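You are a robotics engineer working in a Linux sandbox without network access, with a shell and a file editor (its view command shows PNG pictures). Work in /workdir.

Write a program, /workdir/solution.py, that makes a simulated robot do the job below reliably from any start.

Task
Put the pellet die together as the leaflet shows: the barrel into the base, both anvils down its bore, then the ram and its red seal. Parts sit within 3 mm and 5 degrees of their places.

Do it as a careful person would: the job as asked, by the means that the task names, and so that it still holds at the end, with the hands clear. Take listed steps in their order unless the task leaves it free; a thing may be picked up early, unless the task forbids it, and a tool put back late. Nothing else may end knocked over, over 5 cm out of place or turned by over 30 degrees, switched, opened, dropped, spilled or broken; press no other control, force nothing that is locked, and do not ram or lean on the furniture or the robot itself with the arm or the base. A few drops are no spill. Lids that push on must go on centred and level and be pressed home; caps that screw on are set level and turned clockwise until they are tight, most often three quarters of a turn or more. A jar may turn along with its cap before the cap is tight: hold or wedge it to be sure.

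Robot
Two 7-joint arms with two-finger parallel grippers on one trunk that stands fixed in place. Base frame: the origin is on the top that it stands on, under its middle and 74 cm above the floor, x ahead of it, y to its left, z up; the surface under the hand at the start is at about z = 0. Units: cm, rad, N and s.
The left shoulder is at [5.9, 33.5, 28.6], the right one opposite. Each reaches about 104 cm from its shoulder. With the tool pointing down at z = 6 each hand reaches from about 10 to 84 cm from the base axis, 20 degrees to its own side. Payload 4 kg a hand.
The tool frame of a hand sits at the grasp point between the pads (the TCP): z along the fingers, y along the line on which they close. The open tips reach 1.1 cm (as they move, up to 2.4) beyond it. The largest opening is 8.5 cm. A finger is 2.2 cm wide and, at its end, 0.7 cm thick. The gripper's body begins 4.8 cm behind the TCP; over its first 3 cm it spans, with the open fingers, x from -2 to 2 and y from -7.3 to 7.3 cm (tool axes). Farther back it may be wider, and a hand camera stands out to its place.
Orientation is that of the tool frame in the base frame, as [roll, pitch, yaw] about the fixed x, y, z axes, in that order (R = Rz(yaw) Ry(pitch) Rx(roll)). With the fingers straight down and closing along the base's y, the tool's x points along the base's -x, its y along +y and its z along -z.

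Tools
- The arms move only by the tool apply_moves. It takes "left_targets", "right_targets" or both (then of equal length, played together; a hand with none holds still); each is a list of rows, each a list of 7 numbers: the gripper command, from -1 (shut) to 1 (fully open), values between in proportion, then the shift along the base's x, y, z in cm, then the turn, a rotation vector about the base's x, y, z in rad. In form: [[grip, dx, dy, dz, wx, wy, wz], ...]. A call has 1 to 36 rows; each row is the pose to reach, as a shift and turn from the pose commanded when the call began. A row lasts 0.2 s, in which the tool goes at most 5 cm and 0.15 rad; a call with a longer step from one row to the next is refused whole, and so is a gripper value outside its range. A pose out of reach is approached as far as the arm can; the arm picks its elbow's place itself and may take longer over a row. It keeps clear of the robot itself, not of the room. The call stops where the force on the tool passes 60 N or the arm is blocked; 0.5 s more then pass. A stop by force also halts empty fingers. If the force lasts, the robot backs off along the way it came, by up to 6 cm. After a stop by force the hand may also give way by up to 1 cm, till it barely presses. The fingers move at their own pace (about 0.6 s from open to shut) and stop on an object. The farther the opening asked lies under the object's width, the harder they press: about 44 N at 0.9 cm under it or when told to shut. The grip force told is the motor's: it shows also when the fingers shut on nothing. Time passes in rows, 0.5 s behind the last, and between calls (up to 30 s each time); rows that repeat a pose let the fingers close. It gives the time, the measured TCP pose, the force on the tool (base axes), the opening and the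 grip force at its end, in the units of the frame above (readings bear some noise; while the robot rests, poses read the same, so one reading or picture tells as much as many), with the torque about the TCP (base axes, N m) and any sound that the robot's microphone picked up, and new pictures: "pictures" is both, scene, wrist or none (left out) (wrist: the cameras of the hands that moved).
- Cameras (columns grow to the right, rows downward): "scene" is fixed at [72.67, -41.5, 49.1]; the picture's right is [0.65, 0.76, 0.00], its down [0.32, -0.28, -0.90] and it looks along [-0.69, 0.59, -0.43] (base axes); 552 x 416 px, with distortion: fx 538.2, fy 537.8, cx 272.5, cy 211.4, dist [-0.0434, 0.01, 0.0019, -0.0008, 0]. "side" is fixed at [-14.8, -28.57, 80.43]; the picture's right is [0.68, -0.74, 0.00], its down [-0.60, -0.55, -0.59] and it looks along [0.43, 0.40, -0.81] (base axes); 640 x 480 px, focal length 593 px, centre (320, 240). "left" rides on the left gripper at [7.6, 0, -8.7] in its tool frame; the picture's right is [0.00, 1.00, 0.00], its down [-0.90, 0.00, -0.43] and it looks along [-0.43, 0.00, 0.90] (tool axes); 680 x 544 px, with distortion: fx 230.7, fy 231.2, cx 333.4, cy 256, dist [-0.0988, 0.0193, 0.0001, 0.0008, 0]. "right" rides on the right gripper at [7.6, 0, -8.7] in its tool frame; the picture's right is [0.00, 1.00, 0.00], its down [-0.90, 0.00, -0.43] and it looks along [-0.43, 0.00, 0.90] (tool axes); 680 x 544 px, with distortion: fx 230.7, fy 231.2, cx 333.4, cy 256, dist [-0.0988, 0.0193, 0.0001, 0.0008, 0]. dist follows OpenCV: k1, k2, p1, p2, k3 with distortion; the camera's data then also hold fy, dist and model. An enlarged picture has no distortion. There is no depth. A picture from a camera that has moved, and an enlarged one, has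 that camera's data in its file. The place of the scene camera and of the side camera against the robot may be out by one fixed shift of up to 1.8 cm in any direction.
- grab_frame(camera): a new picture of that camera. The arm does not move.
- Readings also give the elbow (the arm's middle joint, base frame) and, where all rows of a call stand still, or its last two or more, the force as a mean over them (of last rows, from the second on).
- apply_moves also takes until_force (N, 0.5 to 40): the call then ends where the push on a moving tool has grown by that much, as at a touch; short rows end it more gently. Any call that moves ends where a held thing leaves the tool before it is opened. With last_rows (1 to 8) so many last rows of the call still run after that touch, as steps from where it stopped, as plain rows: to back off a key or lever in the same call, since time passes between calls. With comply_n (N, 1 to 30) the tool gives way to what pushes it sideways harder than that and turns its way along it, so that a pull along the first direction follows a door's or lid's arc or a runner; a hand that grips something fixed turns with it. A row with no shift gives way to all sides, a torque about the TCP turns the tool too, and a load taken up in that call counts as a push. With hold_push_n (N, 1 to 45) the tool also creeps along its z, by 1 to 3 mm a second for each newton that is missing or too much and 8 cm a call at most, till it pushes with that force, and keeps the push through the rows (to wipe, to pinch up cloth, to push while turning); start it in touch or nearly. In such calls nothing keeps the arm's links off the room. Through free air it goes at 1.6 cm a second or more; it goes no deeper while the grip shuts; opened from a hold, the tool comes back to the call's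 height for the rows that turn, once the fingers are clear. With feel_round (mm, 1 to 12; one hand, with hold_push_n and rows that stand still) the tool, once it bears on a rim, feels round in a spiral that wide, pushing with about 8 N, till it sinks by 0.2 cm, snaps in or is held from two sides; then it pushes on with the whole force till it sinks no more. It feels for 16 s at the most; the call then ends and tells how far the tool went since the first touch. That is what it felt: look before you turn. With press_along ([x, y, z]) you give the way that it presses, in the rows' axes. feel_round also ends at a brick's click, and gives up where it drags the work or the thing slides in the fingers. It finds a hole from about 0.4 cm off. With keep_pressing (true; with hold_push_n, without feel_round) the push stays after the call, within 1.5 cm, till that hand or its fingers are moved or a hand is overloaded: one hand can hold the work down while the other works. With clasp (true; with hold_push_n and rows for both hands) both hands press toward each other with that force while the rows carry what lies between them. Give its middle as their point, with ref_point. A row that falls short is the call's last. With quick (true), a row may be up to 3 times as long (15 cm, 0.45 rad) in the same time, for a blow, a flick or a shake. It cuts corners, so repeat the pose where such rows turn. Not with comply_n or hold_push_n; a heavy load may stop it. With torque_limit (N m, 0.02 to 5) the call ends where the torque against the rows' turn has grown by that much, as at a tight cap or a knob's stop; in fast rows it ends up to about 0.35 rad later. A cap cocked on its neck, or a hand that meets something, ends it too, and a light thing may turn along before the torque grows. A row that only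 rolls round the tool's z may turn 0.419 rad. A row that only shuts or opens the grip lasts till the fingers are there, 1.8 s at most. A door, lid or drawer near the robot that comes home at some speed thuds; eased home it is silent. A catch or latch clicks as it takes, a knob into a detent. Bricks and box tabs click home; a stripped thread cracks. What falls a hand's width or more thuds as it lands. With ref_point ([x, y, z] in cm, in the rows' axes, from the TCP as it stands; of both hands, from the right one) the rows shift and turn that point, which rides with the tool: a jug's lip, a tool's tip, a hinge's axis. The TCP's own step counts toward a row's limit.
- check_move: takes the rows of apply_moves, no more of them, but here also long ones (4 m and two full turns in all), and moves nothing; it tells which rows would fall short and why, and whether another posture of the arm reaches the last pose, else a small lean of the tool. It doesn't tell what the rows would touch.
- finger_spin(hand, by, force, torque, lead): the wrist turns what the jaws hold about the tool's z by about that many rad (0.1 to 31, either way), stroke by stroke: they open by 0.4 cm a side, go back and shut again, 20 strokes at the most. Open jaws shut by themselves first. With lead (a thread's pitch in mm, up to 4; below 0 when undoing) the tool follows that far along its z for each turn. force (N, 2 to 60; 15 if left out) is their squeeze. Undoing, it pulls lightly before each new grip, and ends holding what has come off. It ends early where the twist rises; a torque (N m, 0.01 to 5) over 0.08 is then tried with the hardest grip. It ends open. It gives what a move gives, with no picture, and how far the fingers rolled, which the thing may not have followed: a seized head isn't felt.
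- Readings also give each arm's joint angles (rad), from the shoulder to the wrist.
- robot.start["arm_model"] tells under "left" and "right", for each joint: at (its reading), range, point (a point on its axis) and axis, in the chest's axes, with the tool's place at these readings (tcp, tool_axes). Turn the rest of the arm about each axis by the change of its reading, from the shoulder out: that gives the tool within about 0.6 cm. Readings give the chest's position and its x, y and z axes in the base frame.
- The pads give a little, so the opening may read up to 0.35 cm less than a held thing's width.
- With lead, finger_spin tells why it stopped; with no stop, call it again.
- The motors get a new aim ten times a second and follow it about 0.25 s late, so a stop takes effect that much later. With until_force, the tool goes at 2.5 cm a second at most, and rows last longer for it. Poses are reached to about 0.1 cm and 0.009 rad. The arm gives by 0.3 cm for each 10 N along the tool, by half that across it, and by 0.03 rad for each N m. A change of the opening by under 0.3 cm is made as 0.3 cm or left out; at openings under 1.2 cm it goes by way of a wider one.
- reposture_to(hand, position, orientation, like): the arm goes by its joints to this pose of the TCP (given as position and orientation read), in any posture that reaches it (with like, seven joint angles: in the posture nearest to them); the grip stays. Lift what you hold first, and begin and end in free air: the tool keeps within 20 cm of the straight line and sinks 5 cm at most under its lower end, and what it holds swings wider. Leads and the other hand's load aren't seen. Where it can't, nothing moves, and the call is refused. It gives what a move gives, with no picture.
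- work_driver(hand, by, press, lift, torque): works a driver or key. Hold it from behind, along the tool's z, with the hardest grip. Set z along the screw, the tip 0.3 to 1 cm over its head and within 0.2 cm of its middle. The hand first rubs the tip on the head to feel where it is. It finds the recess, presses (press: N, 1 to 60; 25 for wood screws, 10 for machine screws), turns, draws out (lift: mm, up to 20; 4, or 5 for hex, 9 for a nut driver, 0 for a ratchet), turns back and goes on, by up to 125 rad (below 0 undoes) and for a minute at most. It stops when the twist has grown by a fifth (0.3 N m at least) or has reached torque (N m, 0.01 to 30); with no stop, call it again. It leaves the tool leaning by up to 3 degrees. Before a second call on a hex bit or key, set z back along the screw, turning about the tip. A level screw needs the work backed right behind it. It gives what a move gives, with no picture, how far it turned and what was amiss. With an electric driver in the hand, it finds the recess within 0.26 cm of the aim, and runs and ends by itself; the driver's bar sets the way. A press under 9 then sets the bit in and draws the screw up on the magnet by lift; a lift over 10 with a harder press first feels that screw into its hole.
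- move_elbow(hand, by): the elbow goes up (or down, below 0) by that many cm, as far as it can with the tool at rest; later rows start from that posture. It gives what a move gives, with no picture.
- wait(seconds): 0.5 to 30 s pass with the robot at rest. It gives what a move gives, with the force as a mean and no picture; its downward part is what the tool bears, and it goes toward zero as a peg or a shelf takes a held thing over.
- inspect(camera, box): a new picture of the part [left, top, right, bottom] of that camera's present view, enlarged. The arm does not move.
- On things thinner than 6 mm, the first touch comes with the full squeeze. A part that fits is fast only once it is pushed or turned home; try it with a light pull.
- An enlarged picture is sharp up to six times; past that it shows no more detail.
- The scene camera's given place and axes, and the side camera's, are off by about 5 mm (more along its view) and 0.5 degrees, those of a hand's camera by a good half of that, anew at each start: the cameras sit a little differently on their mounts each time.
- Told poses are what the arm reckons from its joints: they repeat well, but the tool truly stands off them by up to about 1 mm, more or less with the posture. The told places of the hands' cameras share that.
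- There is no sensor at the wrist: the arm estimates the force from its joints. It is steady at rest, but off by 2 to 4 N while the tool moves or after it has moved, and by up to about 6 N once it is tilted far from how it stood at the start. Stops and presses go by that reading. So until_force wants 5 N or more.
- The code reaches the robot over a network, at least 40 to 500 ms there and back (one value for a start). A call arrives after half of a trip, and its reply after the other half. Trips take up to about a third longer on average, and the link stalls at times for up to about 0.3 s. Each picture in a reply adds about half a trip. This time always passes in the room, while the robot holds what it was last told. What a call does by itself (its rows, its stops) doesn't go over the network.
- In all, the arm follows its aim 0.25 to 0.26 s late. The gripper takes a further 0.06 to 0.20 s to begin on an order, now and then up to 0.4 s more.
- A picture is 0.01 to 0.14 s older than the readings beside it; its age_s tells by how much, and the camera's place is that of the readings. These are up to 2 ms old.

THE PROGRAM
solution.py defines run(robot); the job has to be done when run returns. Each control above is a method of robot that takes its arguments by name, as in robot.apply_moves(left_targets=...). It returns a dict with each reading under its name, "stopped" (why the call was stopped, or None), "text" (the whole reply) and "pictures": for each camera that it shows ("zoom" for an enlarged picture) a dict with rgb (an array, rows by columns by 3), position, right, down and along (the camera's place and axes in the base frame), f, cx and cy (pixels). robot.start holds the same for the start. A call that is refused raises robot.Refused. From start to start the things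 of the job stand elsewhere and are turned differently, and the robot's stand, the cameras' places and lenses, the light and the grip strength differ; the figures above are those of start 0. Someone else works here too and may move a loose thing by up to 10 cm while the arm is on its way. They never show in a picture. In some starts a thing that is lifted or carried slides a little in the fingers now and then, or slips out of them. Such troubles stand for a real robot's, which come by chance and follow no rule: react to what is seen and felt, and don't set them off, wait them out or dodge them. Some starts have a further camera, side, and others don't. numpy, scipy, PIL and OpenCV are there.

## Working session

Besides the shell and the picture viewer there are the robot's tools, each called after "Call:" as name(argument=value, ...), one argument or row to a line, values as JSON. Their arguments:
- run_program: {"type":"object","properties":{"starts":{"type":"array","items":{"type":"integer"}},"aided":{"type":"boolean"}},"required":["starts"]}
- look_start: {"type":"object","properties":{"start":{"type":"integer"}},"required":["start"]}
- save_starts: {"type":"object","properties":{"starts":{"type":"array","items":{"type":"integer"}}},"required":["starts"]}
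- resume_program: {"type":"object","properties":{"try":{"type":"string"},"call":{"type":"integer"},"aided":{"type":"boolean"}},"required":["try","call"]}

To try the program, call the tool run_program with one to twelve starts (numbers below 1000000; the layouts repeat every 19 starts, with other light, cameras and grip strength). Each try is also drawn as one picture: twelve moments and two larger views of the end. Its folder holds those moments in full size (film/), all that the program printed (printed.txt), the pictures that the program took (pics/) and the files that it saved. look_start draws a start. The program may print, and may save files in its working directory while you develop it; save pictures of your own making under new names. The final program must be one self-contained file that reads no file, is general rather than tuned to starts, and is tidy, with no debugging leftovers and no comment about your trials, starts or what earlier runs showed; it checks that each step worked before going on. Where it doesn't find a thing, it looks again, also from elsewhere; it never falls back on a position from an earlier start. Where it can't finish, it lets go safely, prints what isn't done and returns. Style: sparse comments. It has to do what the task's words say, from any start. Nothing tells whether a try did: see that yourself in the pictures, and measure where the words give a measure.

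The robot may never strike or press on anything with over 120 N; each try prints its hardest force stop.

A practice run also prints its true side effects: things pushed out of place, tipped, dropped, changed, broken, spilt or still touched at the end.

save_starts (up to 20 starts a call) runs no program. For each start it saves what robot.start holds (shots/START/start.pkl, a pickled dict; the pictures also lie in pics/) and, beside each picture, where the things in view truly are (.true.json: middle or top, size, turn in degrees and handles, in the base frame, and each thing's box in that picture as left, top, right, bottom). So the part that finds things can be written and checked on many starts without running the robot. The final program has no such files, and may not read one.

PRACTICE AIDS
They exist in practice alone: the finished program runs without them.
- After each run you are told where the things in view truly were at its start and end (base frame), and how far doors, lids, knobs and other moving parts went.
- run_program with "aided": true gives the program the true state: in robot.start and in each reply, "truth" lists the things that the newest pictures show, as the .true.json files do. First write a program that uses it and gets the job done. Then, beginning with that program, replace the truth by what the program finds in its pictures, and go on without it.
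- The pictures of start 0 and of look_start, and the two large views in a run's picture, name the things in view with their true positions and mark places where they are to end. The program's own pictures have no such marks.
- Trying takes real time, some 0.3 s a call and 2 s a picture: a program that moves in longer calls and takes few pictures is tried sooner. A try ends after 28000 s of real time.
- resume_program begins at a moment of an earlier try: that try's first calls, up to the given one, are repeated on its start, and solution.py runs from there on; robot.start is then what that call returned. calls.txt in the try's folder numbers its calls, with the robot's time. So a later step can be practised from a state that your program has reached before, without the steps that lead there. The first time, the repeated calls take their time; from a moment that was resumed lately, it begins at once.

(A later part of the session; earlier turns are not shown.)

View /workdir/v/b.jpg

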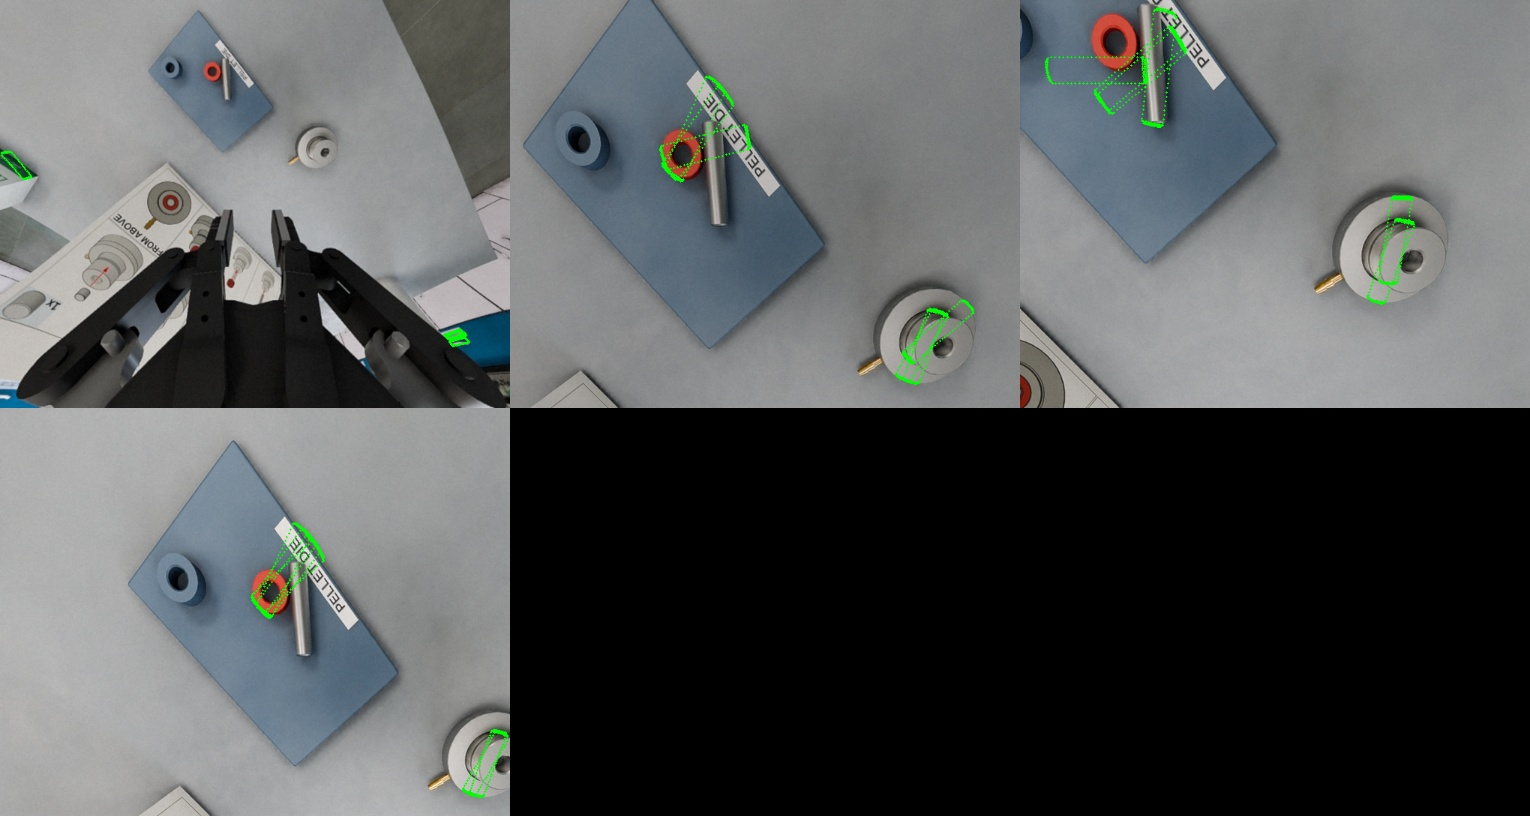

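View /workdir/v/a.jpg

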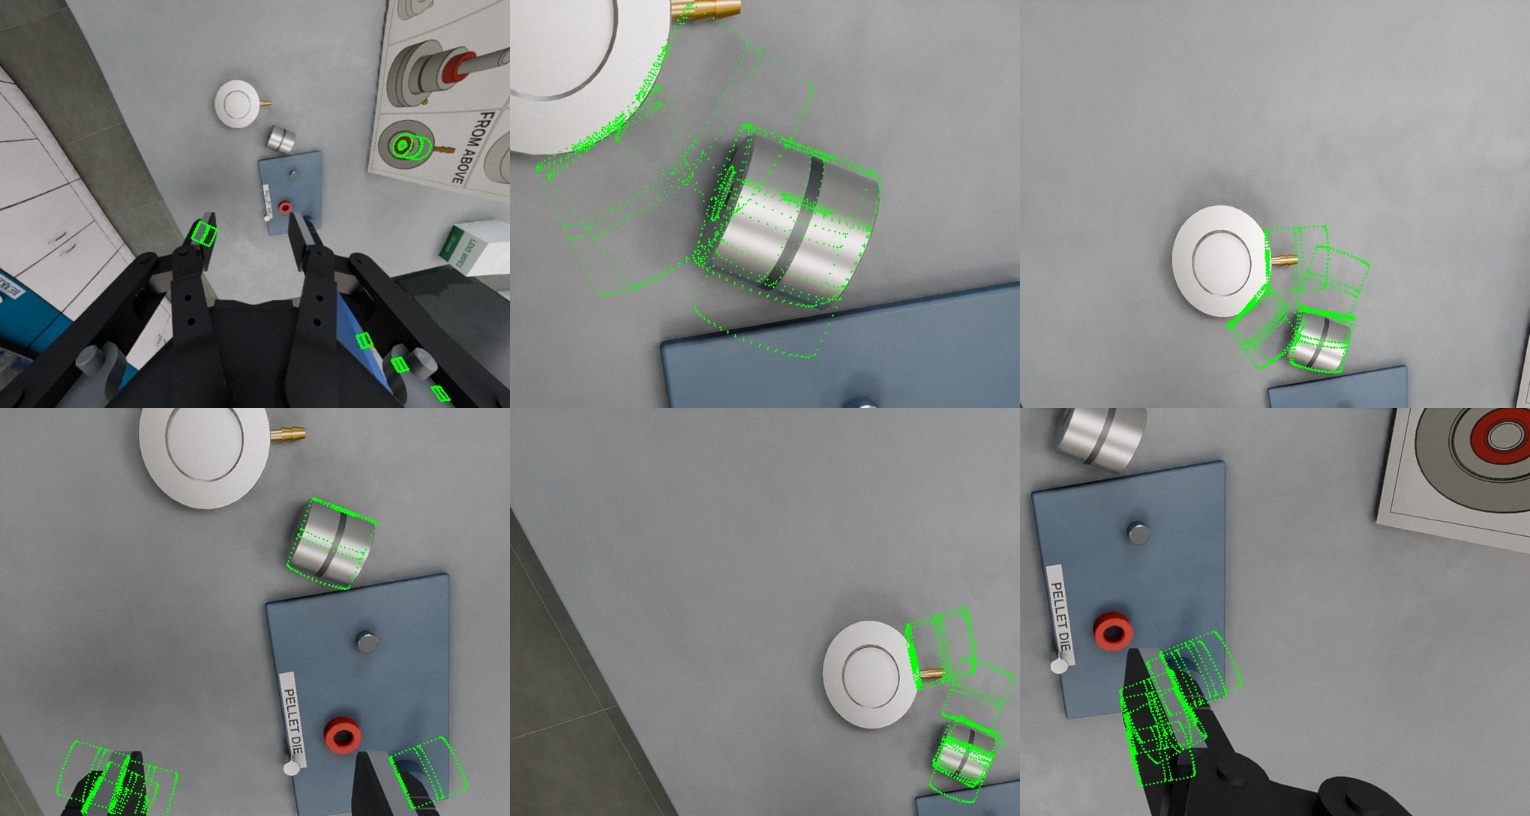

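```bash
cd /workdir; wc -l p*.py tail_dev.py; cat build.sh; cat p1_vision.py
```

```text
  514 p1_vision.py
   72 p2_scene.py
  327 p3_arms.py
  325 p4_job.py
  567 p5_work.py
  106 tail_dev.py
 1911 total
#!/bin/bash
# build.sh dev [drops e.g. 0,1,3,4] | final
cd /workdir
if [ "$1" = final ]; then cat p[1-9]_*.py | grep -v '#DBG' > solution.py
else cat p[1-9]_*.py tail_dev.py | sed "s/^DROPS = .*/DROPS = [$2]/" > solution.py; fi
cat p[1-9]_*.py tail_dev.py > sol.py
python3 -c "import ast;ast.parse(open('solution.py').read())" && wc -l solution.py
"""Assemble the pellet die: barrel into the base, two anvils, the ram, then the red seal.

Units are cm, rad and N. A pose is a 4x4 matrix; a part's axis is its pose's z.
"""
import itertools
from contextlib import suppress
from dataclasses import dataclass, field
from functools import cached_property, lru_cache

import cv2
import numpy as np
from numpy.lib.stride_tricks import sliding_window_view
from scipy.spatial import ConvexHull
from scipy.spatial.transform import Rotation

X, Y, UP = np.eye(3)


# ---------------------------------------------------------------- geometry

def unit(v):
    return v / np.maximum(np.linalg.norm(v, axis=-1, keepdims=True), 1e-9)


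def wrap(angle):
    return (angle + np.pi) % (2 * np.pi) - np.pi


def heading(angle):
    return np.array([np.cos(angle), np.sin(angle), 0.0])


def bearing(v):
    return np.arctan2(v[1], v[0])


def pose(position=(0, 0, 0), turn=(0, 0, 0)):
    m = np.eye(4)
    m[:3, :3] = cv2.Rodrigues(np.array(turn, float))[0]
    m[:3, 3] = position
    return m


def along(position, axis):
    """The pose at `position` whose z is `axis`."""
    cross = np.cross(UP, axis)
    hinge = unit(cross) if cross.any() else X
    return pose(position, hinge * np.arctan2(np.linalg.norm(cross), axis[2]))


def shifted(m, by):
    m = m.copy()
    m[:3, 3] += by
    return m


def apply(m, points):
    return np.asarray(points) @ m[:3, :3].T + m[:3, 3]


def turn_between(a, b):
    return Rotation.from_matrix(b[:3, :3] @ a[:3, :3].T).as_rotvec()


def swing_between(a, b):
    return np.linalg.norm(turn_between(a, b))


def gap(a, b):
    return np.linalg.norm(a[:3, 3] - b[:3, 3])


def flat_gap(a, b):
    return np.linalg.norm(a[:2, 3] - b[:2, 3])


def tilt(m):
    return np.arccos(min(abs(m[2, 2]), 1))


def upward(m):
    return m[:3, 2] * (np.sign(m[2, 2]) or 1)


def circle(n):
    angle = np.arange(n) * 2 * np.pi / n
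    return np.column_stack([np.cos(angle), np.sin(angle), np.zeros(n)])


def segments(pairs, spacing):
    """Points and tangents along straight edges."""
    points, tangents = [], []
    for a, b in np.asarray(pairs, float):
        n = max(2, int(np.linalg.norm(b - a) / spacing))
        points.append(a + np.outer((np.arange(n) + 0.5) / n, b - a))
        tangents.append(np.tile(unit(b - a), (n, 1)))
    return np.vstack(points), np.vstack(tangents)


def joined(edge_sets):
    return tuple(np.vstack(column) for column in zip(*edge_sets))


class Solid:
    """A convex body, as the planes that bound it."""

    def __init__(self, corners):
        self.corners = np.asarray(corners, float)
        self.hull = ConvexHull(self.corners)
        self.planes = np.unique(self.hull.equations.round(5), axis=0)
        self.low, self.high = self.corners.min(0), self.corners.max(0)

    def placed(self, at):
        return Solid(apply(at, self.corners))

    def distance(self, points):
        return (points @ self.planes[:, :3].T + self.planes[:, 3]).max(-1)

    def hides(self, eye, points):
        start = self.planes[:, :3] @ eye + self.planes[:, 3]
        end = points @ self.planes[:, :3].T + self.planes[:, 3]
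        cut = start / np.where(start == end, 1e-9, start - end)
        enter = np.where(start > 0, np.where(end < 0, cut, np.inf), 0).max(-1)
        leave = np.where((start <= 0) & (end > 0), cut, 1).min(-1)
        return enter < leave

    def wires(self, spacing):
        pairs = {tuple(sorted(p)) for face in self.hull.simplices for p in itertools.combinations(face, 2)}
        inner, _ = segments(self.corners[sorted(pairs)], spacing)
        return np.vstack([self.corners[self.hull.vertices], inner])


def grid(*ranges):
    return list(itertools.product(*ranges))


def box(*ranges):
    return Solid(grid(*ranges))


def rod(a, b, radius, sides=16):
    a, b = np.array(a, float), np.array(b, float)
    ring = apply(along(a, unit(b - a)), radius * circle(sides))
    return Solid(np.vstack([ring, ring + b - a]))


def hidden_by(solids, eye, points):
    hidden = np.zeros(len(points), bool)
    for solid in solids:
        hidden |= solid.hides(eye, points)
    return hidden


def clearances(points, solids, limit):
    """The least distance from the points to each solid, up to `limit`."""
    low, high = points.min(0) - limit, points.max(0) + limit
    return np.array([min(limit, s.distance(points).min()) if np.all((s.high > low) & (s.low < high)) else limit
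                     for s in solids])


# ---------------------------------------------------------------- shapes

@dataclass(eq=False)
class Part:
    """A turned part, with its origin in its middle."""
    name: str
    radius: float
    height: float
    chamfer: float
    bore: float = 0.0
    bore_chamfer: float = 0.0
    bands: tuple = ()

    @cached_property
    def solid(self):
        end = (self.height / 2 - 0.02) * UP
        return rod(-end, end, self.radius - 0.02)

    @property
    def extent(self):
        return np.hypot(self.radius, self.height / 2)

    def middle_height(self, lean):
        return self.radius * np.sin(lean) + self.height / 2 * np.cos(lean)

    def edges(self, eye, n=48):
        """Points and tangents of the rims and flanks that are seen from `eye`."""
        r, h, c, k = self.radius, self.height / 2, self.chamfer, self.bore_chamfer
        out = circle(n)
        around = out[:, [1, 0, 2]] * [-1, 1, 0]
        rims = [(r, z, [(1, 0)]) for z in self.bands]
        for s in (1, -1):
            rims += [(r - c, s * h, [(0, s), (1, s)]), (r, s * (h - c), [(1, 0), (1, s)])]
            if self.bore and s * eye[2] > h:
                rims += [(self.bore + k, s * h, [(0, s)]), (self.bore, s * (h - k), [(-1, s)])]
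        edges = []
        for radius, z, faces in rims:
            seen = np.any([a * (out @ eye - radius) + b * (eye[2] - z) > 0 for a, b in faces], 0)
            edges.append((radius * out[seen] + z * UP, around[seen]))
        reach = np.hypot(*eye[:2])
        if reach > 1.5 * r:
            count = np.clip(self.height * reach / np.linalg.norm(eye) * n / (2 * np.pi * r), 2, n / 2)
            feet = [r * heading(bearing(eye) + s * np.arccos(r / reach)) for s in (1, -1)]
            edges.append(segments([(f - (h - c) * UP, f + (h - c) * UP) for f in feet], self.height / count))
        return joined(edges)


BASE = Part("base", 3.6, 2.4, 0.045, 2.03, 0.12)
BARREL = Part("barrel", 2.0, 4.0, 0.055, 0.665, 0.12, bands=(-0.245, 0.15))
ANVIL = Part("anvil", 0.65, 1.0, 0.05)
RAM = Part("ram", 0.65, 5.8, 0.1)
SEAL = Part("seal", 1.3, 1.0, 0.05, 0.675, 0.1)


class Squeezed:
    """A soft part that is pressed oval, by the share `loss` along the direction `across`."""

    def __init__(self, part, across, loss):
        sideways = np.cross(across, UP)
        self.part, self.stretch = part, np.eye(3) - loss * np.outer(across, across) + 0.012 * np.outer(sideways, sideways)

    def edges(self, eye, n=48):
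        return tuple(a @ self.stretch for a in self.part.edges(eye, n))


class Stack:
    """Parts on one axis, each with the height of its middle over the stack's origin."""

    def __init__(self, layers):
        self.layers = layers

    def edges(self, eye, n=48):
        edges = []
        for i, (part, z) in enumerate(self.layers):
            points, tangents = part.edges(eye - z * UP, n)
            points = points + z * UP
            shown = np.ones(len(points), bool)
            for other, level in self.layers[:i] + self.layers[i + 1:]:
                shown &= ~other.solid.hides(eye - level * UP, points - level * UP)
            edges.append((points[shown], tangents[shown]))
        return joined(edges)


class Holder:
    """The blue plate with the ram's socket; its origin is on the table."""
    half, top = np.array([9.0, 6.0]), 0.8
    socket, socket_radius, socket_top = np.array([6.0, 2.5, 0.0]), 1.4, 2.4

    def edges(self, eye, n=48):
        plate = [(x * self.half[0], y * self.half[1], self.top) for x, y in ((1, 1), (-1, 1), (-1, -1), (1, -1))]
        label = [((-4, y, self.top), (4, y, self.top)) for y in (-5.8, -4.75)]
        out = circle(n // 2)
        rim = self.socket + self.socket_radius * out + self.socket_top * UP
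        return joined([segments(list(zip(plate, plate[1:] + plate[:1])) + label, 30 / n), (rim, np.cross(UP, out))])

    def rim(self, at, point):
        """How far the point lies beyond the plate's rim, and the way that leads out from the plate there."""
        local = apply(np.linalg.inv(at), point)[:2]
        beyond = np.abs(local) - self.half
        way = unit(np.maximum(beyond, 0) + 1e-6 * (beyond == beyond.max()))
        return beyond @ way, at[:3, :2] @ (way * np.sign(local))

    def on_label(self, at, points):
        local = apply(np.linalg.inv(at), points)
        return (np.abs(local[:, 0]) < 4.8) & (np.abs(local[:, 1] + 5.3) < 1)

    def solids(self, at):
        plate = box(*[(-h, h) for h in self.half], (0, self.top - 0.02))
        socket = rod(self.socket, self.socket + self.socket_top * UP, self.socket_radius)
        return plate.placed(at), socket.placed(at)


HOLDER = Holder()
PAD_HALF, PAD_LENGTH, PAD_CORNER, PAD_RUBBER, PAD_THICKNESS = 1.1, 3.75, 0.5, 0.158, 0.66


def tip_reach(width):
    """How far the finger tips stand beyond the TCP."""
    return np.interp(width, [0, 1.3, 2.6, 4, 5, 6, 7.3, 8.5], [2.42, 2.44, 2.39, 2.25, 2.09, 1.89, 1.53, 1.09])


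class Pads:
    """The finger pads in the tool's frame."""

    def __init__(self, width):
        self.width = width

    def edges(self, eye, n=48):
        half, r, tip = PAD_HALF, PAD_CORNER, tip_reach(self.width)
        root, pairs = tip - PAD_LENGTH, []
        centre = np.array([half - r, 0, tip - r])
        sight = unit((centre - eye) * [1, 0, 1])
        crown = centre + r * np.array([sight[2], 0, -sight[0]])
        for s in (1, -1):
            face, seam, back = (s * (self.width / 2 + d) for d in (0, PAD_RUBBER, PAD_THICKNESS))
            pairs += [((half, y, root + 0.1), (half, y, tip - r - 0.1)) for y in (seam, back)]
            pairs += [((half, seam, root), (half, back, root)),
                      ((-half, face, root + 1.2), (-half, face, tip - r - 0.1)),
                      ((half - r - 0.1, face, tip), (r + 0.1 - half, face, tip)),
                      (crown + (face + s * 0.1) * Y, crown + (back - s * 0.1) * Y)]
        return joined(segments([p], np.linalg.norm(np.subtract(*p)) * 4 / n) for p in pairs)


# ---------------------------------------------------------------- pictures

class View:
    """A picture with its camera model; `frame` has the axes right, down and along."""

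    def __init__(self, picture, frame=None):
        self.picture, self.rgb = picture, picture["rgb"]
        if frame is None:
            frame = np.eye(4)
            frame[:3] = np.column_stack([picture[k] for k in ("right", "down", "along", "position")])
        self.frame, self.eye = frame, frame[:3, 3]
        self.f = np.array([picture["f"], picture.get("fy", picture["f"])])
        self.centre = np.array([picture["cx"], picture["cy"]]) - 0.5
        self.dist = np.asarray(picture.get("dist", np.zeros(5)), float)
        self.size = np.array(self.rgb.shape[1::-1])

    def shrunk(self, factor):
        size = np.rint(self.size * min(factor, 1)).astype(int)
        ratio = size / self.size
        (f, fy), (cx, cy) = self.f * ratio, (self.centre + 0.5) * ratio
        rgb = cv2.resize(self.rgb, size.tolist(), interpolation=cv2.INTER_AREA)
        return View(dict(rgb=rgb, f=f, fy=fy, cx=cx, cy=cy, dist=self.dist), self.frame)

    def project(self, points):
        local = (np.asarray(points) - self.eye) @ self.frame[:3, :3]
        xy = local[..., :2] / np.maximum(local[..., 2:], 1e-3)
        r2 = np.minimum(np.sum(xy ** 2, -1, keepdims=True), 9)
        k1, k2, p1, p2 = self.dist[:4]
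        skew = 2 * xy * (xy @ [p2, p1])[..., None] + r2 * [p2, p1]
        return (xy * (1 + k1 * r2 + k2 * r2 ** 2) + skew) * self.f + self.centre

    def on_plane(self, pixels, z):
        xy = (np.asarray(pixels, float).reshape(-1, 1, 2) - self.centre) / self.f
        xy = cv2.undistortPoints(xy, np.eye(3), self.dist).reshape(-1, 2)
        rays = np.column_stack([xy, np.ones(len(xy))]) @ self.frame[:3, :3].T
        return self.eye + rays * ((z - self.eye[2]) / np.minimum(rays[:, 2:], -1e-3))

    def inside(self, pixels, margin=2):
        return np.all((pixels >= margin) & (pixels < self.size - 1 - margin), -1)

    def scale(self, point):
        """Pixels for each cm at `point`."""
        return self.f[0] / max((point - self.eye) @ self.frame[:3, 2], 1.0)

    def trace(self, points, tangents):
        pixels = self.project(points)
        t = unit(self.project(points + 0.01 * tangents) - pixels)
        return pixels, t[:, ::-1] * [1, -1]

    @cached_property
    def channels(self):
        return cv2.split(cv2.GaussianBlur(self.rgb.astype(np.float32), (0, 0), 0.7))

    @cached_property
    def red(self):
        r, g, b = self.channels
        return ((r - g) / (r + g + 20) > 0.27) & (r > b)

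    @cached_property
    def tone(self):
        return cv2.GaussianBlur(22 * np.sqrt(self.rgb.astype(np.float32) + 8), (0, 0), 0.9)

    @cached_property
    def gradients(self):
        gx = cv2.Sobel(self.tone, cv2.CV_32F, 1, 0, scale=1 / 8)
        gy = cv2.Sobel(self.tone, cv2.CV_32F, 0, 1, scale=1 / 8)
        return (gx * gx).mean(2), (gy * gy).mean(2), (gx * gy).mean(2)

    @cached_property
    def grain(self):
        xx, yy, _ = self.gradients
        return max(1.0, 3 * float(np.sqrt(np.percentile((xx + yy)[::3, ::3], 35))))

    @cached_property
    def directions(self):
        """Edge directions as doubled angles, weighted by a strength that saturates."""
        xx, yy, xy = self.gradients
        return (xx - yy + 2j * xy).astype(np.complex64) / (xx + yy + self.grain ** 2)

    def alignment(self, pixels, normals):
        """How well the picture's edges at these pixels run across the normals, from -1 to 1."""
        u, v = np.clip(np.rint(pixels), 0, self.size - 1).astype(int).T
        return (self.directions[v, u] * (normals @ [1, -1j]) ** 2).real

    def streak_way(self, point, radius):
        """The level direction in which the streaks round `point` run."""
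        ways = circle(120)[:60]
        patch = point + radius * np.vstack([k * circle(12) for k in (0.3, 0.6, 1)])
        return max(ways, key=lambda way: self.alignment(*self.trace(patch, way)).mean())

    def edge_offsets(self, pixels, normals, window):
        """For each point, the offset along its normal to the likeliest edge, and its weight."""
        steps = np.arange(-int(window) - 2, int(window) + 3)
        profile = 0
        for side in (-1.5, 0, 1.5):
            at = (pixels + side * normals[:, ::-1] * [1, -1])[:, None] + steps[:, None] * normals[:, None]
            profile = profile + cv2.remap(self.tone, at.astype(np.float32), None, cv2.INTER_LINEAR,
                                          borderMode=cv2.BORDER_REPLICATE) / 3
        slope = np.sqrt(np.mean((profile[:, 2:] - profile[:, :-2]) ** 2, 2)) / 2
        before, here, after = slope[:, :-2], slope[:, 1:-1], slope[:, 2:]
        offset = steps[2:-2] + 0.5 * (before - after) / np.minimum(before - 2 * here + after, -1e-6)
        strength = ((here > before) & (here >= after)) * here ** 2 / (here ** 2 + (2 * self.grain) ** 2)
        best = np.argmax(strength * np.exp(-1.5 * (offset / window) ** 2), 1)[:, None]
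        return np.take_along_axis(offset, best, 1)[:, 0], np.take_along_axis(strength, best, 1)[:, 0]


def visible_edges(view, shape, at, screens=(), n=48):
    """The shape's edge points in the picture, but for those behind the solids in `screens`."""
    points, tangents = shape.edges(apply(np.linalg.inv(at), view.eye), n)
    points, tangents = apply(at, points), tangents @ at[:3, :3].T
    pixels, normals = view.trace(points, tangents)
    keep = view.inside(pixels) & ~hidden_by(screens, view.eye, points)
    return points[keep], pixels[keep], normals[keep]


def share_in_view(view, shape, at, screens=()):
    return len(visible_edges(view, shape, at, screens)[0]) / len(shape.edges(apply(np.linalg.inv(at), view.eye))[0])


def agreement(view, shape, at, screens=(), lacking=1.0):
    """The share of the shape's edges that the picture shows; `lacking` is the most it gets with one side missing."""
    points, pixels, normals = visible_edges(view, shape, at, screens)
    if len(points) < 40:
        return 0.0
    offset, strength = view.edge_offsets(pixels, normals, 2)
    aligned = view.alignment(pixels + np.clip(offset, -2, 2)[:, None] * normals, normals)
    shown = np.maximum(aligned, 0) ** 2 * (strength > 0) * np.exp(-(offset / 1.5) ** 2)
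    outward = normals * np.sign(np.sum(normals * (pixels - view.project(at[:3, 3])), 1))[:, None]
    sides = [outward @ side[:2] > 0.7 for side in circle(12) if lacking < 1]
    return float(min([shown.mean()] + [lacking + 2 * shown[side].mean() for side in sides if side.sum() > 4]))


def sheen(view, part, at):
    """How well the streaks on a polished flank run along the part, and end where it ends."""
    facing = bearing(apply(np.linalg.inv(at), view.eye))

    def streaks(low, high):
        points = [part.radius * heading(facing + a) + z * UP for a, z in grid(np.linspace(-1, 1, 21), np.linspace(low, high, 4))]
        return view.alignment(*view.trace(apply(at, points), at[:3, 2])).mean()

    end = part.height / 2
    return streaks(0.15 - end, end - 0.15) - max(0, streaks(end + 0.2, end + 0.7), streaks(-end - 0.7, -end - 0.2))


def fit(view, shape, guess, sigma, window=8, screens=(), prior=None, axes=np.eye(3)):
    """Lay the shape's edges on the picture's; `sigma` is the prior's spread along and about `axes`."""
    prior = guess if prior is None else prior
    sigma, at = np.asarray(sigma, float), guess.copy()
    for w in np.geomspace(max(window, 2), 2, 7):
        points, pixels, normals = visible_edges(view, shape, at, screens, 72)
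        if len(points) < 20:
            break
        offset, strength = view.edge_offsets(pixels, normals, w)
        motions = [np.broadcast_to(a, points.shape) for a in axes.T]
        motions += [np.cross(a, points - at[:3, 3]) for a in axes.T]
        jac = np.sum((view.project(points + 1e-3 * np.array(motions)) - pixels) * normals, 2).T / 1e-3
        away = np.r_[(at[:3, 3] - prior[:3, 3]) @ axes, turn_between(prior, at) @ axes]
        step = np.zeros(6)
        for spread in (w, w / 2, w / 3):
            weight = strength / (1 + ((offset - jac @ step) / spread) ** 2) ** 2 / (2 * w) ** 2
            normal = jac.T @ (jac * weight[:, None]) + np.diag(sigma ** -2)
            step = np.linalg.solve(normal, jac.T @ (weight * offset) - away / sigma ** 2)
        at[:3, :3] = pose(turn=axes @ step[3:])[:3, :3] @ at[:3, :3]
        at[:3, 3] += axes @ step[:3]
    return at, agreement(view, shape, at, screens)


def best_fit(view, shape, guesses, sigma, window=8, **options):
    return max((fit(view, shape, guess, sigma, window, **options) for guess in guesses), key=lambda r: r[1])


def nudged(at, step, axes=(X, Y)):
    return [at] + [shifted(at, s * step * axis) for axis in axes for s in (1, -1)]


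def search(view, shape, rests, wanted, part, count):
    """The poses at which the shape, of about the part's size, best matches the picture.

    Each of `rests` is a way in which the shape may stand at the origin; `wanted` tells
    for an array of positions whether they are to be tried.
    """
    pixels_per_cm = max(5, 12 / part.radius)
    small = view.shrunk(pixels_per_cm / view.scale(view.on_plane(view.size / 2, 0)[0]))
    bins, pad, cell = 12, 64, int(np.clip(0.14 * small.f[0], 12, 90))
    turns = np.exp(-2j * np.pi * np.arange(bins) / bins).astype(np.complex64)
    match = (small.directions * turns[:, None, None]).real
    match = np.pad(match * np.abs(match), ((0, 0), (pad, pad + cell), (pad, pad + cell)))
    windows = sliding_window_view(match, (cell, cell), axis=(1, 2))
    found = []
    for corner in map(np.array, grid(*(range(0, n, cell) for n in small.size))):
        middle = corner + cell // 2
        probes = corner + cell * np.array(grid(*[np.linspace(0, 1, 4)] * 2))
        if not wanted(small.on_plane(probes, rests[0][2, 3])).any():
            continue
        for rest in rests:
            at = rest.copy()
            at[:3, 3] = small.on_plane(middle, rest[2, 3])[0]
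            points, tangents = shape.edges(apply(np.linalg.inv(at), small.eye), 28)
            pixels, normals = small.trace(apply(at, points), tangents @ at[:3, :3].T)
            u, v = (np.clip(np.rint(pixels - middle), -pad, pad).astype(int) + corner + pad).T
            k = np.rint(np.angle(normals @ [1, 1j]) * bins / np.pi).astype(int) % bins
            scores = windows[k, v, u].mean(0)
            peaks = (scores == cv2.dilate(scores, np.ones((9, 9)))) & (scores > 0.15)
            found += [(scores[row, col], corner + (col, row), rest) for row, col in np.argwhere(peaks)]
    poses = []
    for _, pixel, rest in sorted(found, key=lambda f: -f[0])[:60 * count]:
        at = rest.copy()
        at[:3, 3] = small.on_plane(pixel, rest[2, 3])[0]
        if len(poses) < count and sum(gap(at, p) < 8 / pixels_per_cm for p in poses) < 2 and wanted(at[None, :3, 3])[0]:
            poses.append(at)
    return poses
```

```bash
cd /workdir; cat p2_scene.py p3_arms.py
```

```text
# ---------------------------------------------------------------- leaflet, nipple and holder

LEAFLET_SLOPE = np.array([0, 0.5, 0.866])
LEAFLET_MARKS = np.array([(x, -9.65, 0) + s * LEAFLET_SLOPE
                          for x, s in ((-1.7, 12.6), (-5.3, 9.6), (4.9, 9.0), (15.0, 5.4))])
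LEAFLET = Solid(grid((-22.5, 22.5), (-11, 11), (0,)) + grid((-22.5, 22.5), (4.5, 7.5), (27.5,)))


def find_leaflet(view):
    """The leaflet's pose from the red seals printed on it, and how well they match."""
    _, _, stats, blobs = cv2.connectedComponentsWithStats(view.red.astype(np.uint8))
    areas, blobs = stats[1:, cv2.CC_STAT_AREA], blobs[1:]
    best = None, 0.0
    if not 3 <= len(blobs) < 400:
        return best
    spots = []
    for mark in LEAFLET_MARKS:
        points = view.on_plane(blobs, mark[2])
        sizes = areas / np.array([view.scale(p) for p in points]) ** 2
        spots.append(np.vstack([points[(sizes > 0.6) & (sizes < 9) & (areas > 4)], [1e3, 1e3, 0]]))
    for a, b in itertools.combinations(range(len(spots)), 2):
        span = LEAFLET_MARKS[b] - LEAFLET_MARKS[a]
        for p, q in grid(spots[a][:-1], spots[b][:-1]):
            if abs(np.linalg.norm(q - p) - np.linalg.norm(span)) > 1.2:
                continue
            at = pose(turn=(bearing(q - p) - bearing(span)) * UP)
            at[:3, 3] = (p + q) / 2 - apply(at, LEAFLET_MARKS[a] + span / 2)
            misses = [np.linalg.norm(s - m, axis=1).min() for s, m in zip(spots, apply(at, LEAFLET_MARKS))]
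            score = sum(max(0, 1 - (miss / 1.3) ** 2) for miss in misses)
            in_front = (apply(np.linalg.inv(at), view.eye) - LEAFLET_MARKS[0]) @ np.cross(X, LEAFLET_SLOPE) > 0
            if in_front and score > best[1]:
                best = at, score
    return best


def find_nipple(view, at):
    """The direction in which the brass nipple stands out of the base, or None."""
    r, _, b = view.channels
    brass = ((r - b) / (r + b + 20) > 0.25) & ~view.red
    ways = circle(72)
    pixels = view.project([at[:3, 3] + ways * radius + z * UP for radius, z in grid(np.arange(3.9, 5.5, 0.3), (-0.2, 0.1))])
    u, v = np.clip(pixels, 0, view.size - 1).astype(int).T
    counts = (brass[v, u] & view.inside(pixels).T).sum(1)
    return ways[np.argmax(counts)] if counts.max() >= 4 else None


def fit_holder(view, guess, screens, spread=0.5):
    sigma = [2 * spread, 2 * spread, 0.05, 0.002, 0.002, spread / 6]
    return fit(view, HOLDER, guess, sigma, spread * view.scale(guess[:3, 3]), screens)


def find_holder(view, screens):
    """The pose of the blue plate, and how well its edges match."""
    r, _, b = view.channels
    blue = (b - r) / (b + r + 20)
    best = None, 0.0
    for level in np.clip(np.median(blue), -0.06, 0.06) + np.array([0.06, 0.1, 0.15]):
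        mask = cv2.morphologyEx((blue > level).astype(np.uint8), cv2.MORPH_OPEN, np.ones((3, 3)))
        for outline in cv2.findContours(mask, cv2.RETR_EXTERNAL, cv2.CHAIN_APPROX_SIMPLE)[0]:
            if cv2.contourArea(outline) < 600:
                continue
            (x, y), sides, angle = cv2.minAreaRect(view.on_plane(outline, HOLDER.top)[:, :2].astype(np.float32))
            if np.abs(np.sort(sides)[::-1] - 2 * HOLDER.half).max() > 3 or np.hypot(x, y) > 100:
                continue
            yaw = np.radians(angle) + (np.pi / 2 if sides[0] < sides[1] else 0)
            for turn in (yaw, yaw + np.pi):
                at, score = fit_holder(view, pose((x, y, 0), turn * UP), screens, 1.0)
                if score > best[1]:
                    best = at, score
    return best


# ---------------------------------------------------------------- arms

FULL_WIDTH, WRIST, UPPER_ARM, FOREARM = 8.5, 30.95, 42.08, 31.43
ELBOW_UP = [0, 0.4, 0, 1.5, 0, 1.3, 0]
DOWN = pose(turn=np.pi * X)
PALM = box((-2.2, 2.2), (-4.5, 4.5), (-9.8, -4.8))
TABLE = box((-200, 200), (-200, 200), (-50, -0.02))
POST = [rod((0, 0, 0), (0, 0, 9), 5.1), box((-11.2, 8.0), (-2.8, 2.8), (8.7, 11.3)),
        rod((0, 0, 11), (-13, 0, 60), 2.6)]


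class Setback(Exception):
    """A step went wrong in a way that another attempt may mend."""


@lru_cache(maxsize=64)
def finger_solids(width):
    tip, half, solids = tip_reach(width), PAD_HALF, []
    bend = [(half - PAD_CORNER * (1 - np.sin(a)), tip - PAD_CORNER * (1 - np.cos(a))) for a in np.radians([0, 30, 60, 90])]
    for side in (1, -1):
        face, back = side * width / 2, side * (width / 2 + PAD_THICKNESS)
        solids.append(Solid([(s * x, y, z) for s, y, (x, z) in
                             grid((1, -1), (face, back), bend + [(half, tip - PAD_LENGTH)])]))
        solids.append(Solid(grid((-0.8, 0.8), (back, back + side * 0.5), (tip - 0.9,))
                            + grid((-0.8, 0.8), (back, back + side * 1.0), (tip - 3.6,))))
        solids.append(Solid(grid((-1.9, 1.9), (back, back + side * 1.0), (tip - 3.6,))
                            + grid((-2, 2), (face + side * 3.3,), (tip - 4.7,))
                            + grid((-2, 2), (side * 1.0, side * 6.9), (-7.5,))))
    return solids


@lru_cache(maxsize=64)
def hand_cloud(width):
    """Points on the outside of the hand, in the tool's frame."""
    body = [box((-2.2, 2.2), (-7.1, 7.1), (-9.8, -6.2)), box((-7, 10.2), (-2.1, 2.1), (-11.9, -7.7)),
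            box((3.5, 8.2), (-5, 5), (-16.4, -13.1)), rod((0, 0, -8), (0, 0, -22), 4.4, 10),
            rod((0, 0, -22), (0, 0, -WRIST - 4.5), 5.5, 8)]
    fingers = finger_solids(width)
    return np.vstack([s.wires(1.2 if i % 3 == 2 else 0.8) for i, s in enumerate(fingers)] + [s.wires(3.5) for s in body])


def tool_pose(position, yaw, swing=(0, 0, 0)):
    """A tool that points down, turned by `yaw` and then swung about its own axes."""
    return pose(position, yaw * UP) @ DOWN @ pose(turn=swing)


def yaw_and_swing(tool):
    swing = turn_between(np.eye(4), along((0, 0, 0), -tool[:3, 2]))
    level = pose(turn=-swing) @ tool
    return bearing(level[:3, 0]), swing @ level[:3, :3]


def wrist_of(tool):
    return tool[:3, 3] - WRIST * tool[:3, 2]


def backed(tool, by):
    return shifted(tool, -by * tool[:3, 2])


def densified(path, step, turn):
    poses = []
    for a, b in zip(path, path[1:]):
        shift, swing = b[:3, 3] - a[:3, 3], turn_between(a, b)
        n = int(max(1, np.ceil(np.linalg.norm(shift) / step), np.ceil(np.linalg.norm(swing) / turn)))
        for k in np.arange(1, n + 1) / n:
            m = pose(turn=k * swing) @ a
            m[:3, 3] = a[:3, 3] + k * shift
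            poses.append(m)
    return poses


class Hand:
    """One arm with its gripper and camera."""

    def __init__(self, robot, side):
        self.robot, self.side = robot, side
        self.reading, self.lens = robot.start, robot.start["pictures"][side]
        self.aim = self.measured()
        self.width = FULL_WIDTH
        self.mount = self.told_mount = np.linalg.inv(self.aim) @ View(self.lens).frame
        self.mount_score = 0.0
        foot, joint = np.array(robot.start["arm_model"][side]["point"][:2]) + robot.start["chest position"]
        self.shoulder = np.array([foot[0], foot[1], joint[2]])
        outward = 0.6 * np.sign(self.shoulder[1])
        self.rest = tool_pose(self.shoulder + 33 * heading(outward) + 9 * UP, outward)
        self.load = self.held = self.hold = None
        self.trail = []

    def __getitem__(self, name):
        return np.array(self.reading[f"{self.side}_{name}"], float)

    def measured(self):
        return pose(self["position"], Rotation.from_euler("xyz", self["orientation"]).as_rotvec())

    @property
    def opening(self):
        return round(float(self["opening"]), 1)

    # ---- pictures

    def expected_view(self):
        return View(self.lens, self.aim @ self.mount)

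    def view_of(self, picture):
        """The camera's told place is steadier than the told TCP, so the aim is taken from it."""
        self.aim = View(picture).frame @ np.linalg.inv(self.told_mount)
        return View(picture, self.aim @ self.mount)

    def look(self):
        return self.view_of(self.robot.grab_frame(camera=self.side)["pictures"][self.side])

    def enlarge(self, pixel, half_height):
        size = self.expected_view().size
        half = np.clip(half_height, size[1] / 12, size[1] / 2 - 2) * size / size[1]
        middle = np.clip(pixel, half + 1, size - half - 1)
        reply = self.robot.inspect(camera=self.side, box=np.rint([*middle - half, *middle + half]).astype(int).tolist())
        return self.view_of(reply["pictures"]["zoom"])

    def zoom(self, point, radius):
        wide = self.expected_view()
        pixel = wide.project(point)
        if not wide.inside(pixel):
            return self.look()
        return self.enlarge(pixel, np.abs(wide.project(point + radius * wide.frame[:3, 1]) - pixel).max())

    def calibrate(self):
        """Find where the camera truly sits from how it sees the pads."""
        self.grip(3.0)
        view = View(self.zoom(apply(self.aim, 0.6 * UP), 2.3).picture, self.told_mount)
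        options = dict(sigma=[0.5] * 3 + [0.004] * 3, prior=np.eye(4))
        guesses = [pose(self.told_mount[:3, :3] @ d) for d in grid((-0.22, 0, 0.22), (-0.22, 0, 0.22), (-0.45, 0, 0.45))]
        rough, _ = best_fit(view, Pads(self["opening"]), guesses, window=18, **options)
        at, score = max((fit(view, Pads(self["opening"] + d), rough, window=6, **options) for d in (-0.01, 0.01, 0.03)),
                        key=lambda r: r[1])
        if score > max(self.mount_score, 0.45):
            self.mount, self.mount_score = np.linalg.inv(at) @ self.told_mount, score
        print(f"  calibrate {self.side} {score:.2f}", (self.mount - self.told_mount)[:3, 3].round(2))  #DBG

    # ---- shape

    def fingers(self):
        return [s.placed(self.aim) for s in finger_solids(self.opening)]

    def screens(self):
        """What rides on the hand and hides things from its camera."""
        load = [self.load.part.solid.placed(self.aim @ self.held)] if self.load else []
        return self.fingers() + [PALM.placed(self.aim)] + load

    def cloud(self):
        points = hand_cloud(self.opening)
        return np.vstack([points, apply(self.held, self.load.part.solid.wires(1.0))]) if self.load else points

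    def column(self):
        foot = self.shoulder * [1, 1, 0]
        return [rod(foot, self.shoulder, 4.9), rod(self.shoulder - 5.5 * UP, self.shoulder + 5.5 * UP, 7.0)]

    def links(self):
        elbow, wrist = self["elbow"], wrist_of(self.aim)
        return [rod(self.shoulder, elbow, 5.5, 8), rod(elbow, wrist, 5.5, 8), rod(wrist, backed(self.aim, -3)[:3, 3], 9, 8)]

    # ---- reach

    def twist(self, tool):
        return wrap(yaw_and_swing(tool)[0] - bearing(wrist_of(tool) - self.shoulder))

    def strain(self, tool):
        """How near the arm, with its elbow up, comes to its limits; infinite beyond them."""
        span = wrist_of(tool) - self.shoulder
        length = np.linalg.norm(span)
        if not 24.9 < length < 72.3:
            return np.inf
        out = span / length
        lift = unit(UP - out * out[2])
        ahead = (UPPER_ARM ** 2 - FOREARM ** 2 + length ** 2) / (2 * length)
        forearm = unit(span - ahead * out - np.sqrt(UPPER_ARM ** 2 - ahead ** 2) * lift)
        bend, twist = np.arccos(np.clip(forearm @ tool[:3, 2], -1, 1)), abs(self.twist(tool))
        if bend > 1.95 or twist > 2.8:
            return np.inf
        excess = np.array([(29 - length) / 3, (length - 66) / 4, (bend - 1.6) / 0.3, (0.35 - bend) / 0.25, (twist - 2.1) / 0.5])
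        return float(np.sum(np.maximum(excess, 0) ** 2))

    def crossing(self, a, b, curved):
        """A path on which the wrist's last joint stays clear of its stop."""
        (yaw, swing_a), (_, swing_b) = yaw_and_swing(a), yaw_and_swing(b)
        span_a, span_b = wrist_of(a) - self.shoulder, wrist_of(b) - self.shoulder
        sweep = wrap(bearing(span_b) - bearing(span_a))
        turn = sweep + self.twist(b) - self.twist(a)
        count = int(2 + gap(a, b) / 3 + abs(turn) / 0.25 + np.linalg.norm(swing_b - swing_a) / 0.12)
        path = []
        for t in np.arange(1, count + 1) / count:
            m = tool_pose((1 - t) * a[:3, 3] + t * b[:3, 3], yaw + t * turn, (1 - t) * swing_a + t * swing_b)
            if curved:
                radius = (1 - t) * np.hypot(*span_a[:2]) + t * np.hypot(*span_b[:2])
                wrist = self.shoulder + radius * heading(bearing(span_a) + t * sweep)
                m = shifted(m, (wrist - wrist_of(m)) * [1, 1, 0])
            path.append(m)
        return path

    def route(self, goal, solids, lowest=0.0):
        """Legs that lead up, across and down without touching the solids, or None."""
        start, cloud = self.aim, self.cloud()

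        def room(tool):
            return clearances(apply(tool, cloud), solids, 2.0).min()

        ends = [(end, room(end)) for end in (start, goal)]
        level = max(start[2, 3], goal[2, 3], lowest)
        best = None, -np.inf
        for rise, out, back, curved in sorted(grid((0, 4, 9, 16, 26), (0, 5, 11), (0, 5, 11), (False, True)), key=sum):
            a, b = backed(start, out), backed(goal, back)
            height = max(level + rise, a[2, 3], b[2, 3])
            if rise and height > 48:
                continue
            top_a, top_b = (shifted(m, (height - m[2, 3]) * UP) for m in (a, b))
            legs = [densified([start, a, top_a], 2, 1), self.crossing(top_a, top_b, curved), densified([top_b, b, goal], 2, 1)]
            slack = 0.0
            for tool in itertools.chain(*legs):
                free = room(tool)
                need = min([1.5] + [0.8 * r + 0.12 * gap(tool, end) for end, r in ends])
                slack = min(slack, free - need + 0.05)
                stuck = gap(tool, start) > 3 and self.strain(tool) == np.inf
                if stuck or slack <= best[1] or free < min([0.4] + [r - 0.1 for _, r in ends]):
                    break
            else:
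                best = legs, slack
                if slack >= 0:
                    break
        return best[0]

    # ---- moves

    def rows(self, poses):
        rows, last = [], np.zeros(3)
        for m in poses:
            turn = turn_between(self.aim, m)
            last = min((turn + k * 2 * np.pi * unit(turn) for k in (-1, 0, 1)), key=lambda t: np.linalg.norm(t - last))
            rows.append([2 * self.width / FULL_WIDTH - 1, *(m[:3, 3] - self.aim[:3, 3]).tolist(), *last.tolist()])
        return {f"{self.side}_targets": rows}

    def reaches(self, *paths):
        share = 34 // len(paths)
        poses = [path[i] for path in paths for i in np.unique(np.linspace(len(path) - 1, 0, share).round().astype(int))]
        try:
            text = self.robot.check_move(**self.rows(poses))["text"]
        except self.robot.Refused as refusal:
            print("  check refused", refusal)  #DBG
            return False
        if "every row is in reach" not in text: print("  check:", text[:300])  #DBG
        return "every row is in reach" in text

    def play(self, path, step, **options):
        """Run through the poses; returns why the arm stopped on the way, or None."""
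        poses = densified([self.aim] + list(path), step, 0.11)
        while poses:
            count = min(36, next((i for i, m in enumerate(poses) if swing_between(self.aim, m) > 1.6), 36))
            batch, poses = poses[:count], poses[count:]
            self.reading = self.robot.apply_moves(**self.rows(batch), **options)
            self.aim = batch[-1]
            if self.reading["stopped"]:
                self.aim = self.measured()
                return self.reading["stopped"]
        return None

    def move(self, *path, step=4.5, **options):
        """Go through free air."""
        step = min(step, 3.0) if self.load else step
        stop = self.play(path, step, **options)
        if stop and "left the tool" in stop and not self.load:
            passed = int(np.argmin([gap(self.aim, m) for m in path]))
            stop = self.play(path[passed:], step, **options)
        reached = self.measured()
        if stop or gap(reached, self.aim) > 0.6 or swing_between(reached, self.aim) > 0.05:
            self.aim = reached
            raise Setback(f"the {self.side} arm stopped short: {stop or 'out of reach'}")

    def unwind(self):
        """Turn the last joint away from its stop, and bring a shoulder that leans backward round to the front."""
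        sense = np.sign(self.robot.start["arm_model"][self.side]["axis"][-1][2])
        turn = -0.5 * sense * self["joint angles"][-1]
        self.move(pose(self.aim[:3, 3], turn * UP) @ shifted(self.aim, -self.aim[:3, 3]))
        if self["joint angles"][1] < 0:
            self.move(shifted(self.aim, 6 * UP))
            with suppress(self.robot.Refused):
                self.swing_to(self.aim)
            print("  unflipped", self["joint angles"], self["position"], self["elbow"])  #DBG

    def swing_to(self, tool):
        """Go by the joints into the posture with the elbow up."""
        angles = Rotation.from_matrix(tool[:3, :3]).as_euler("xyz")
        self.reading = self.robot.reposture_to(hand=self.side, position=tool[:3, 3].tolist(), orientation=angles.tolist(),
                                               like=ELBOW_UP)
        self.aim, self.trail = self.measured(), []

    def follow(self, legs):
        self.trail = legs[0][-1:]
        for i, leg in enumerate(legs):
            if gap(self.aim, leg[-1]) > 0.3 or swing_between(self.aim, leg[-1]) > 0.01:
                self.move(*leg)
            self.trail += leg * (i > 0)

    def retrace(self, solids):
        """Go back along the last way as far as that is still free; tells whether the hand moved."""
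        trail, self.trail = self.trail[::-1], []
        trail = list(itertools.dropwhile(lambda m: m[2, 3] < self.aim[2, 3] - 0.5, trail))
        path = list(itertools.takewhile(lambda m: clearances(apply(m, self.cloud()), solids, 1).min() > 0.05,
                                        densified([self.aim] + trail, 1.5, 0.1)))
        if path:
            print("  retrace", len(path))  #DBG
            self.move(*path)
        return bool(path)

    def reposture(self, solids):
        """Rise clear of the table and go to the rest by the joints."""
        rise = densified([self.aim, shifted(self.aim, max(0, self.rest[2, 3] - self.aim[2, 3]) * UP)], 2, 1)
        self.play(itertools.takewhile(lambda m: clearances(apply(m, self.cloud()), solids, 1).min() > 0.05, rise), 3)
        if self.measured()[2, 3] < 22:
            raise Setback(f"the {self.side} arm finds no way out")
        print("  reposture")  #DBG
        self.swing_to(self.rest)

    def grip(self, width):
        if width != self.width:
            self.width = width
            self.reading = self.robot.apply_moves(**self.rows([self.aim] * 2))
```

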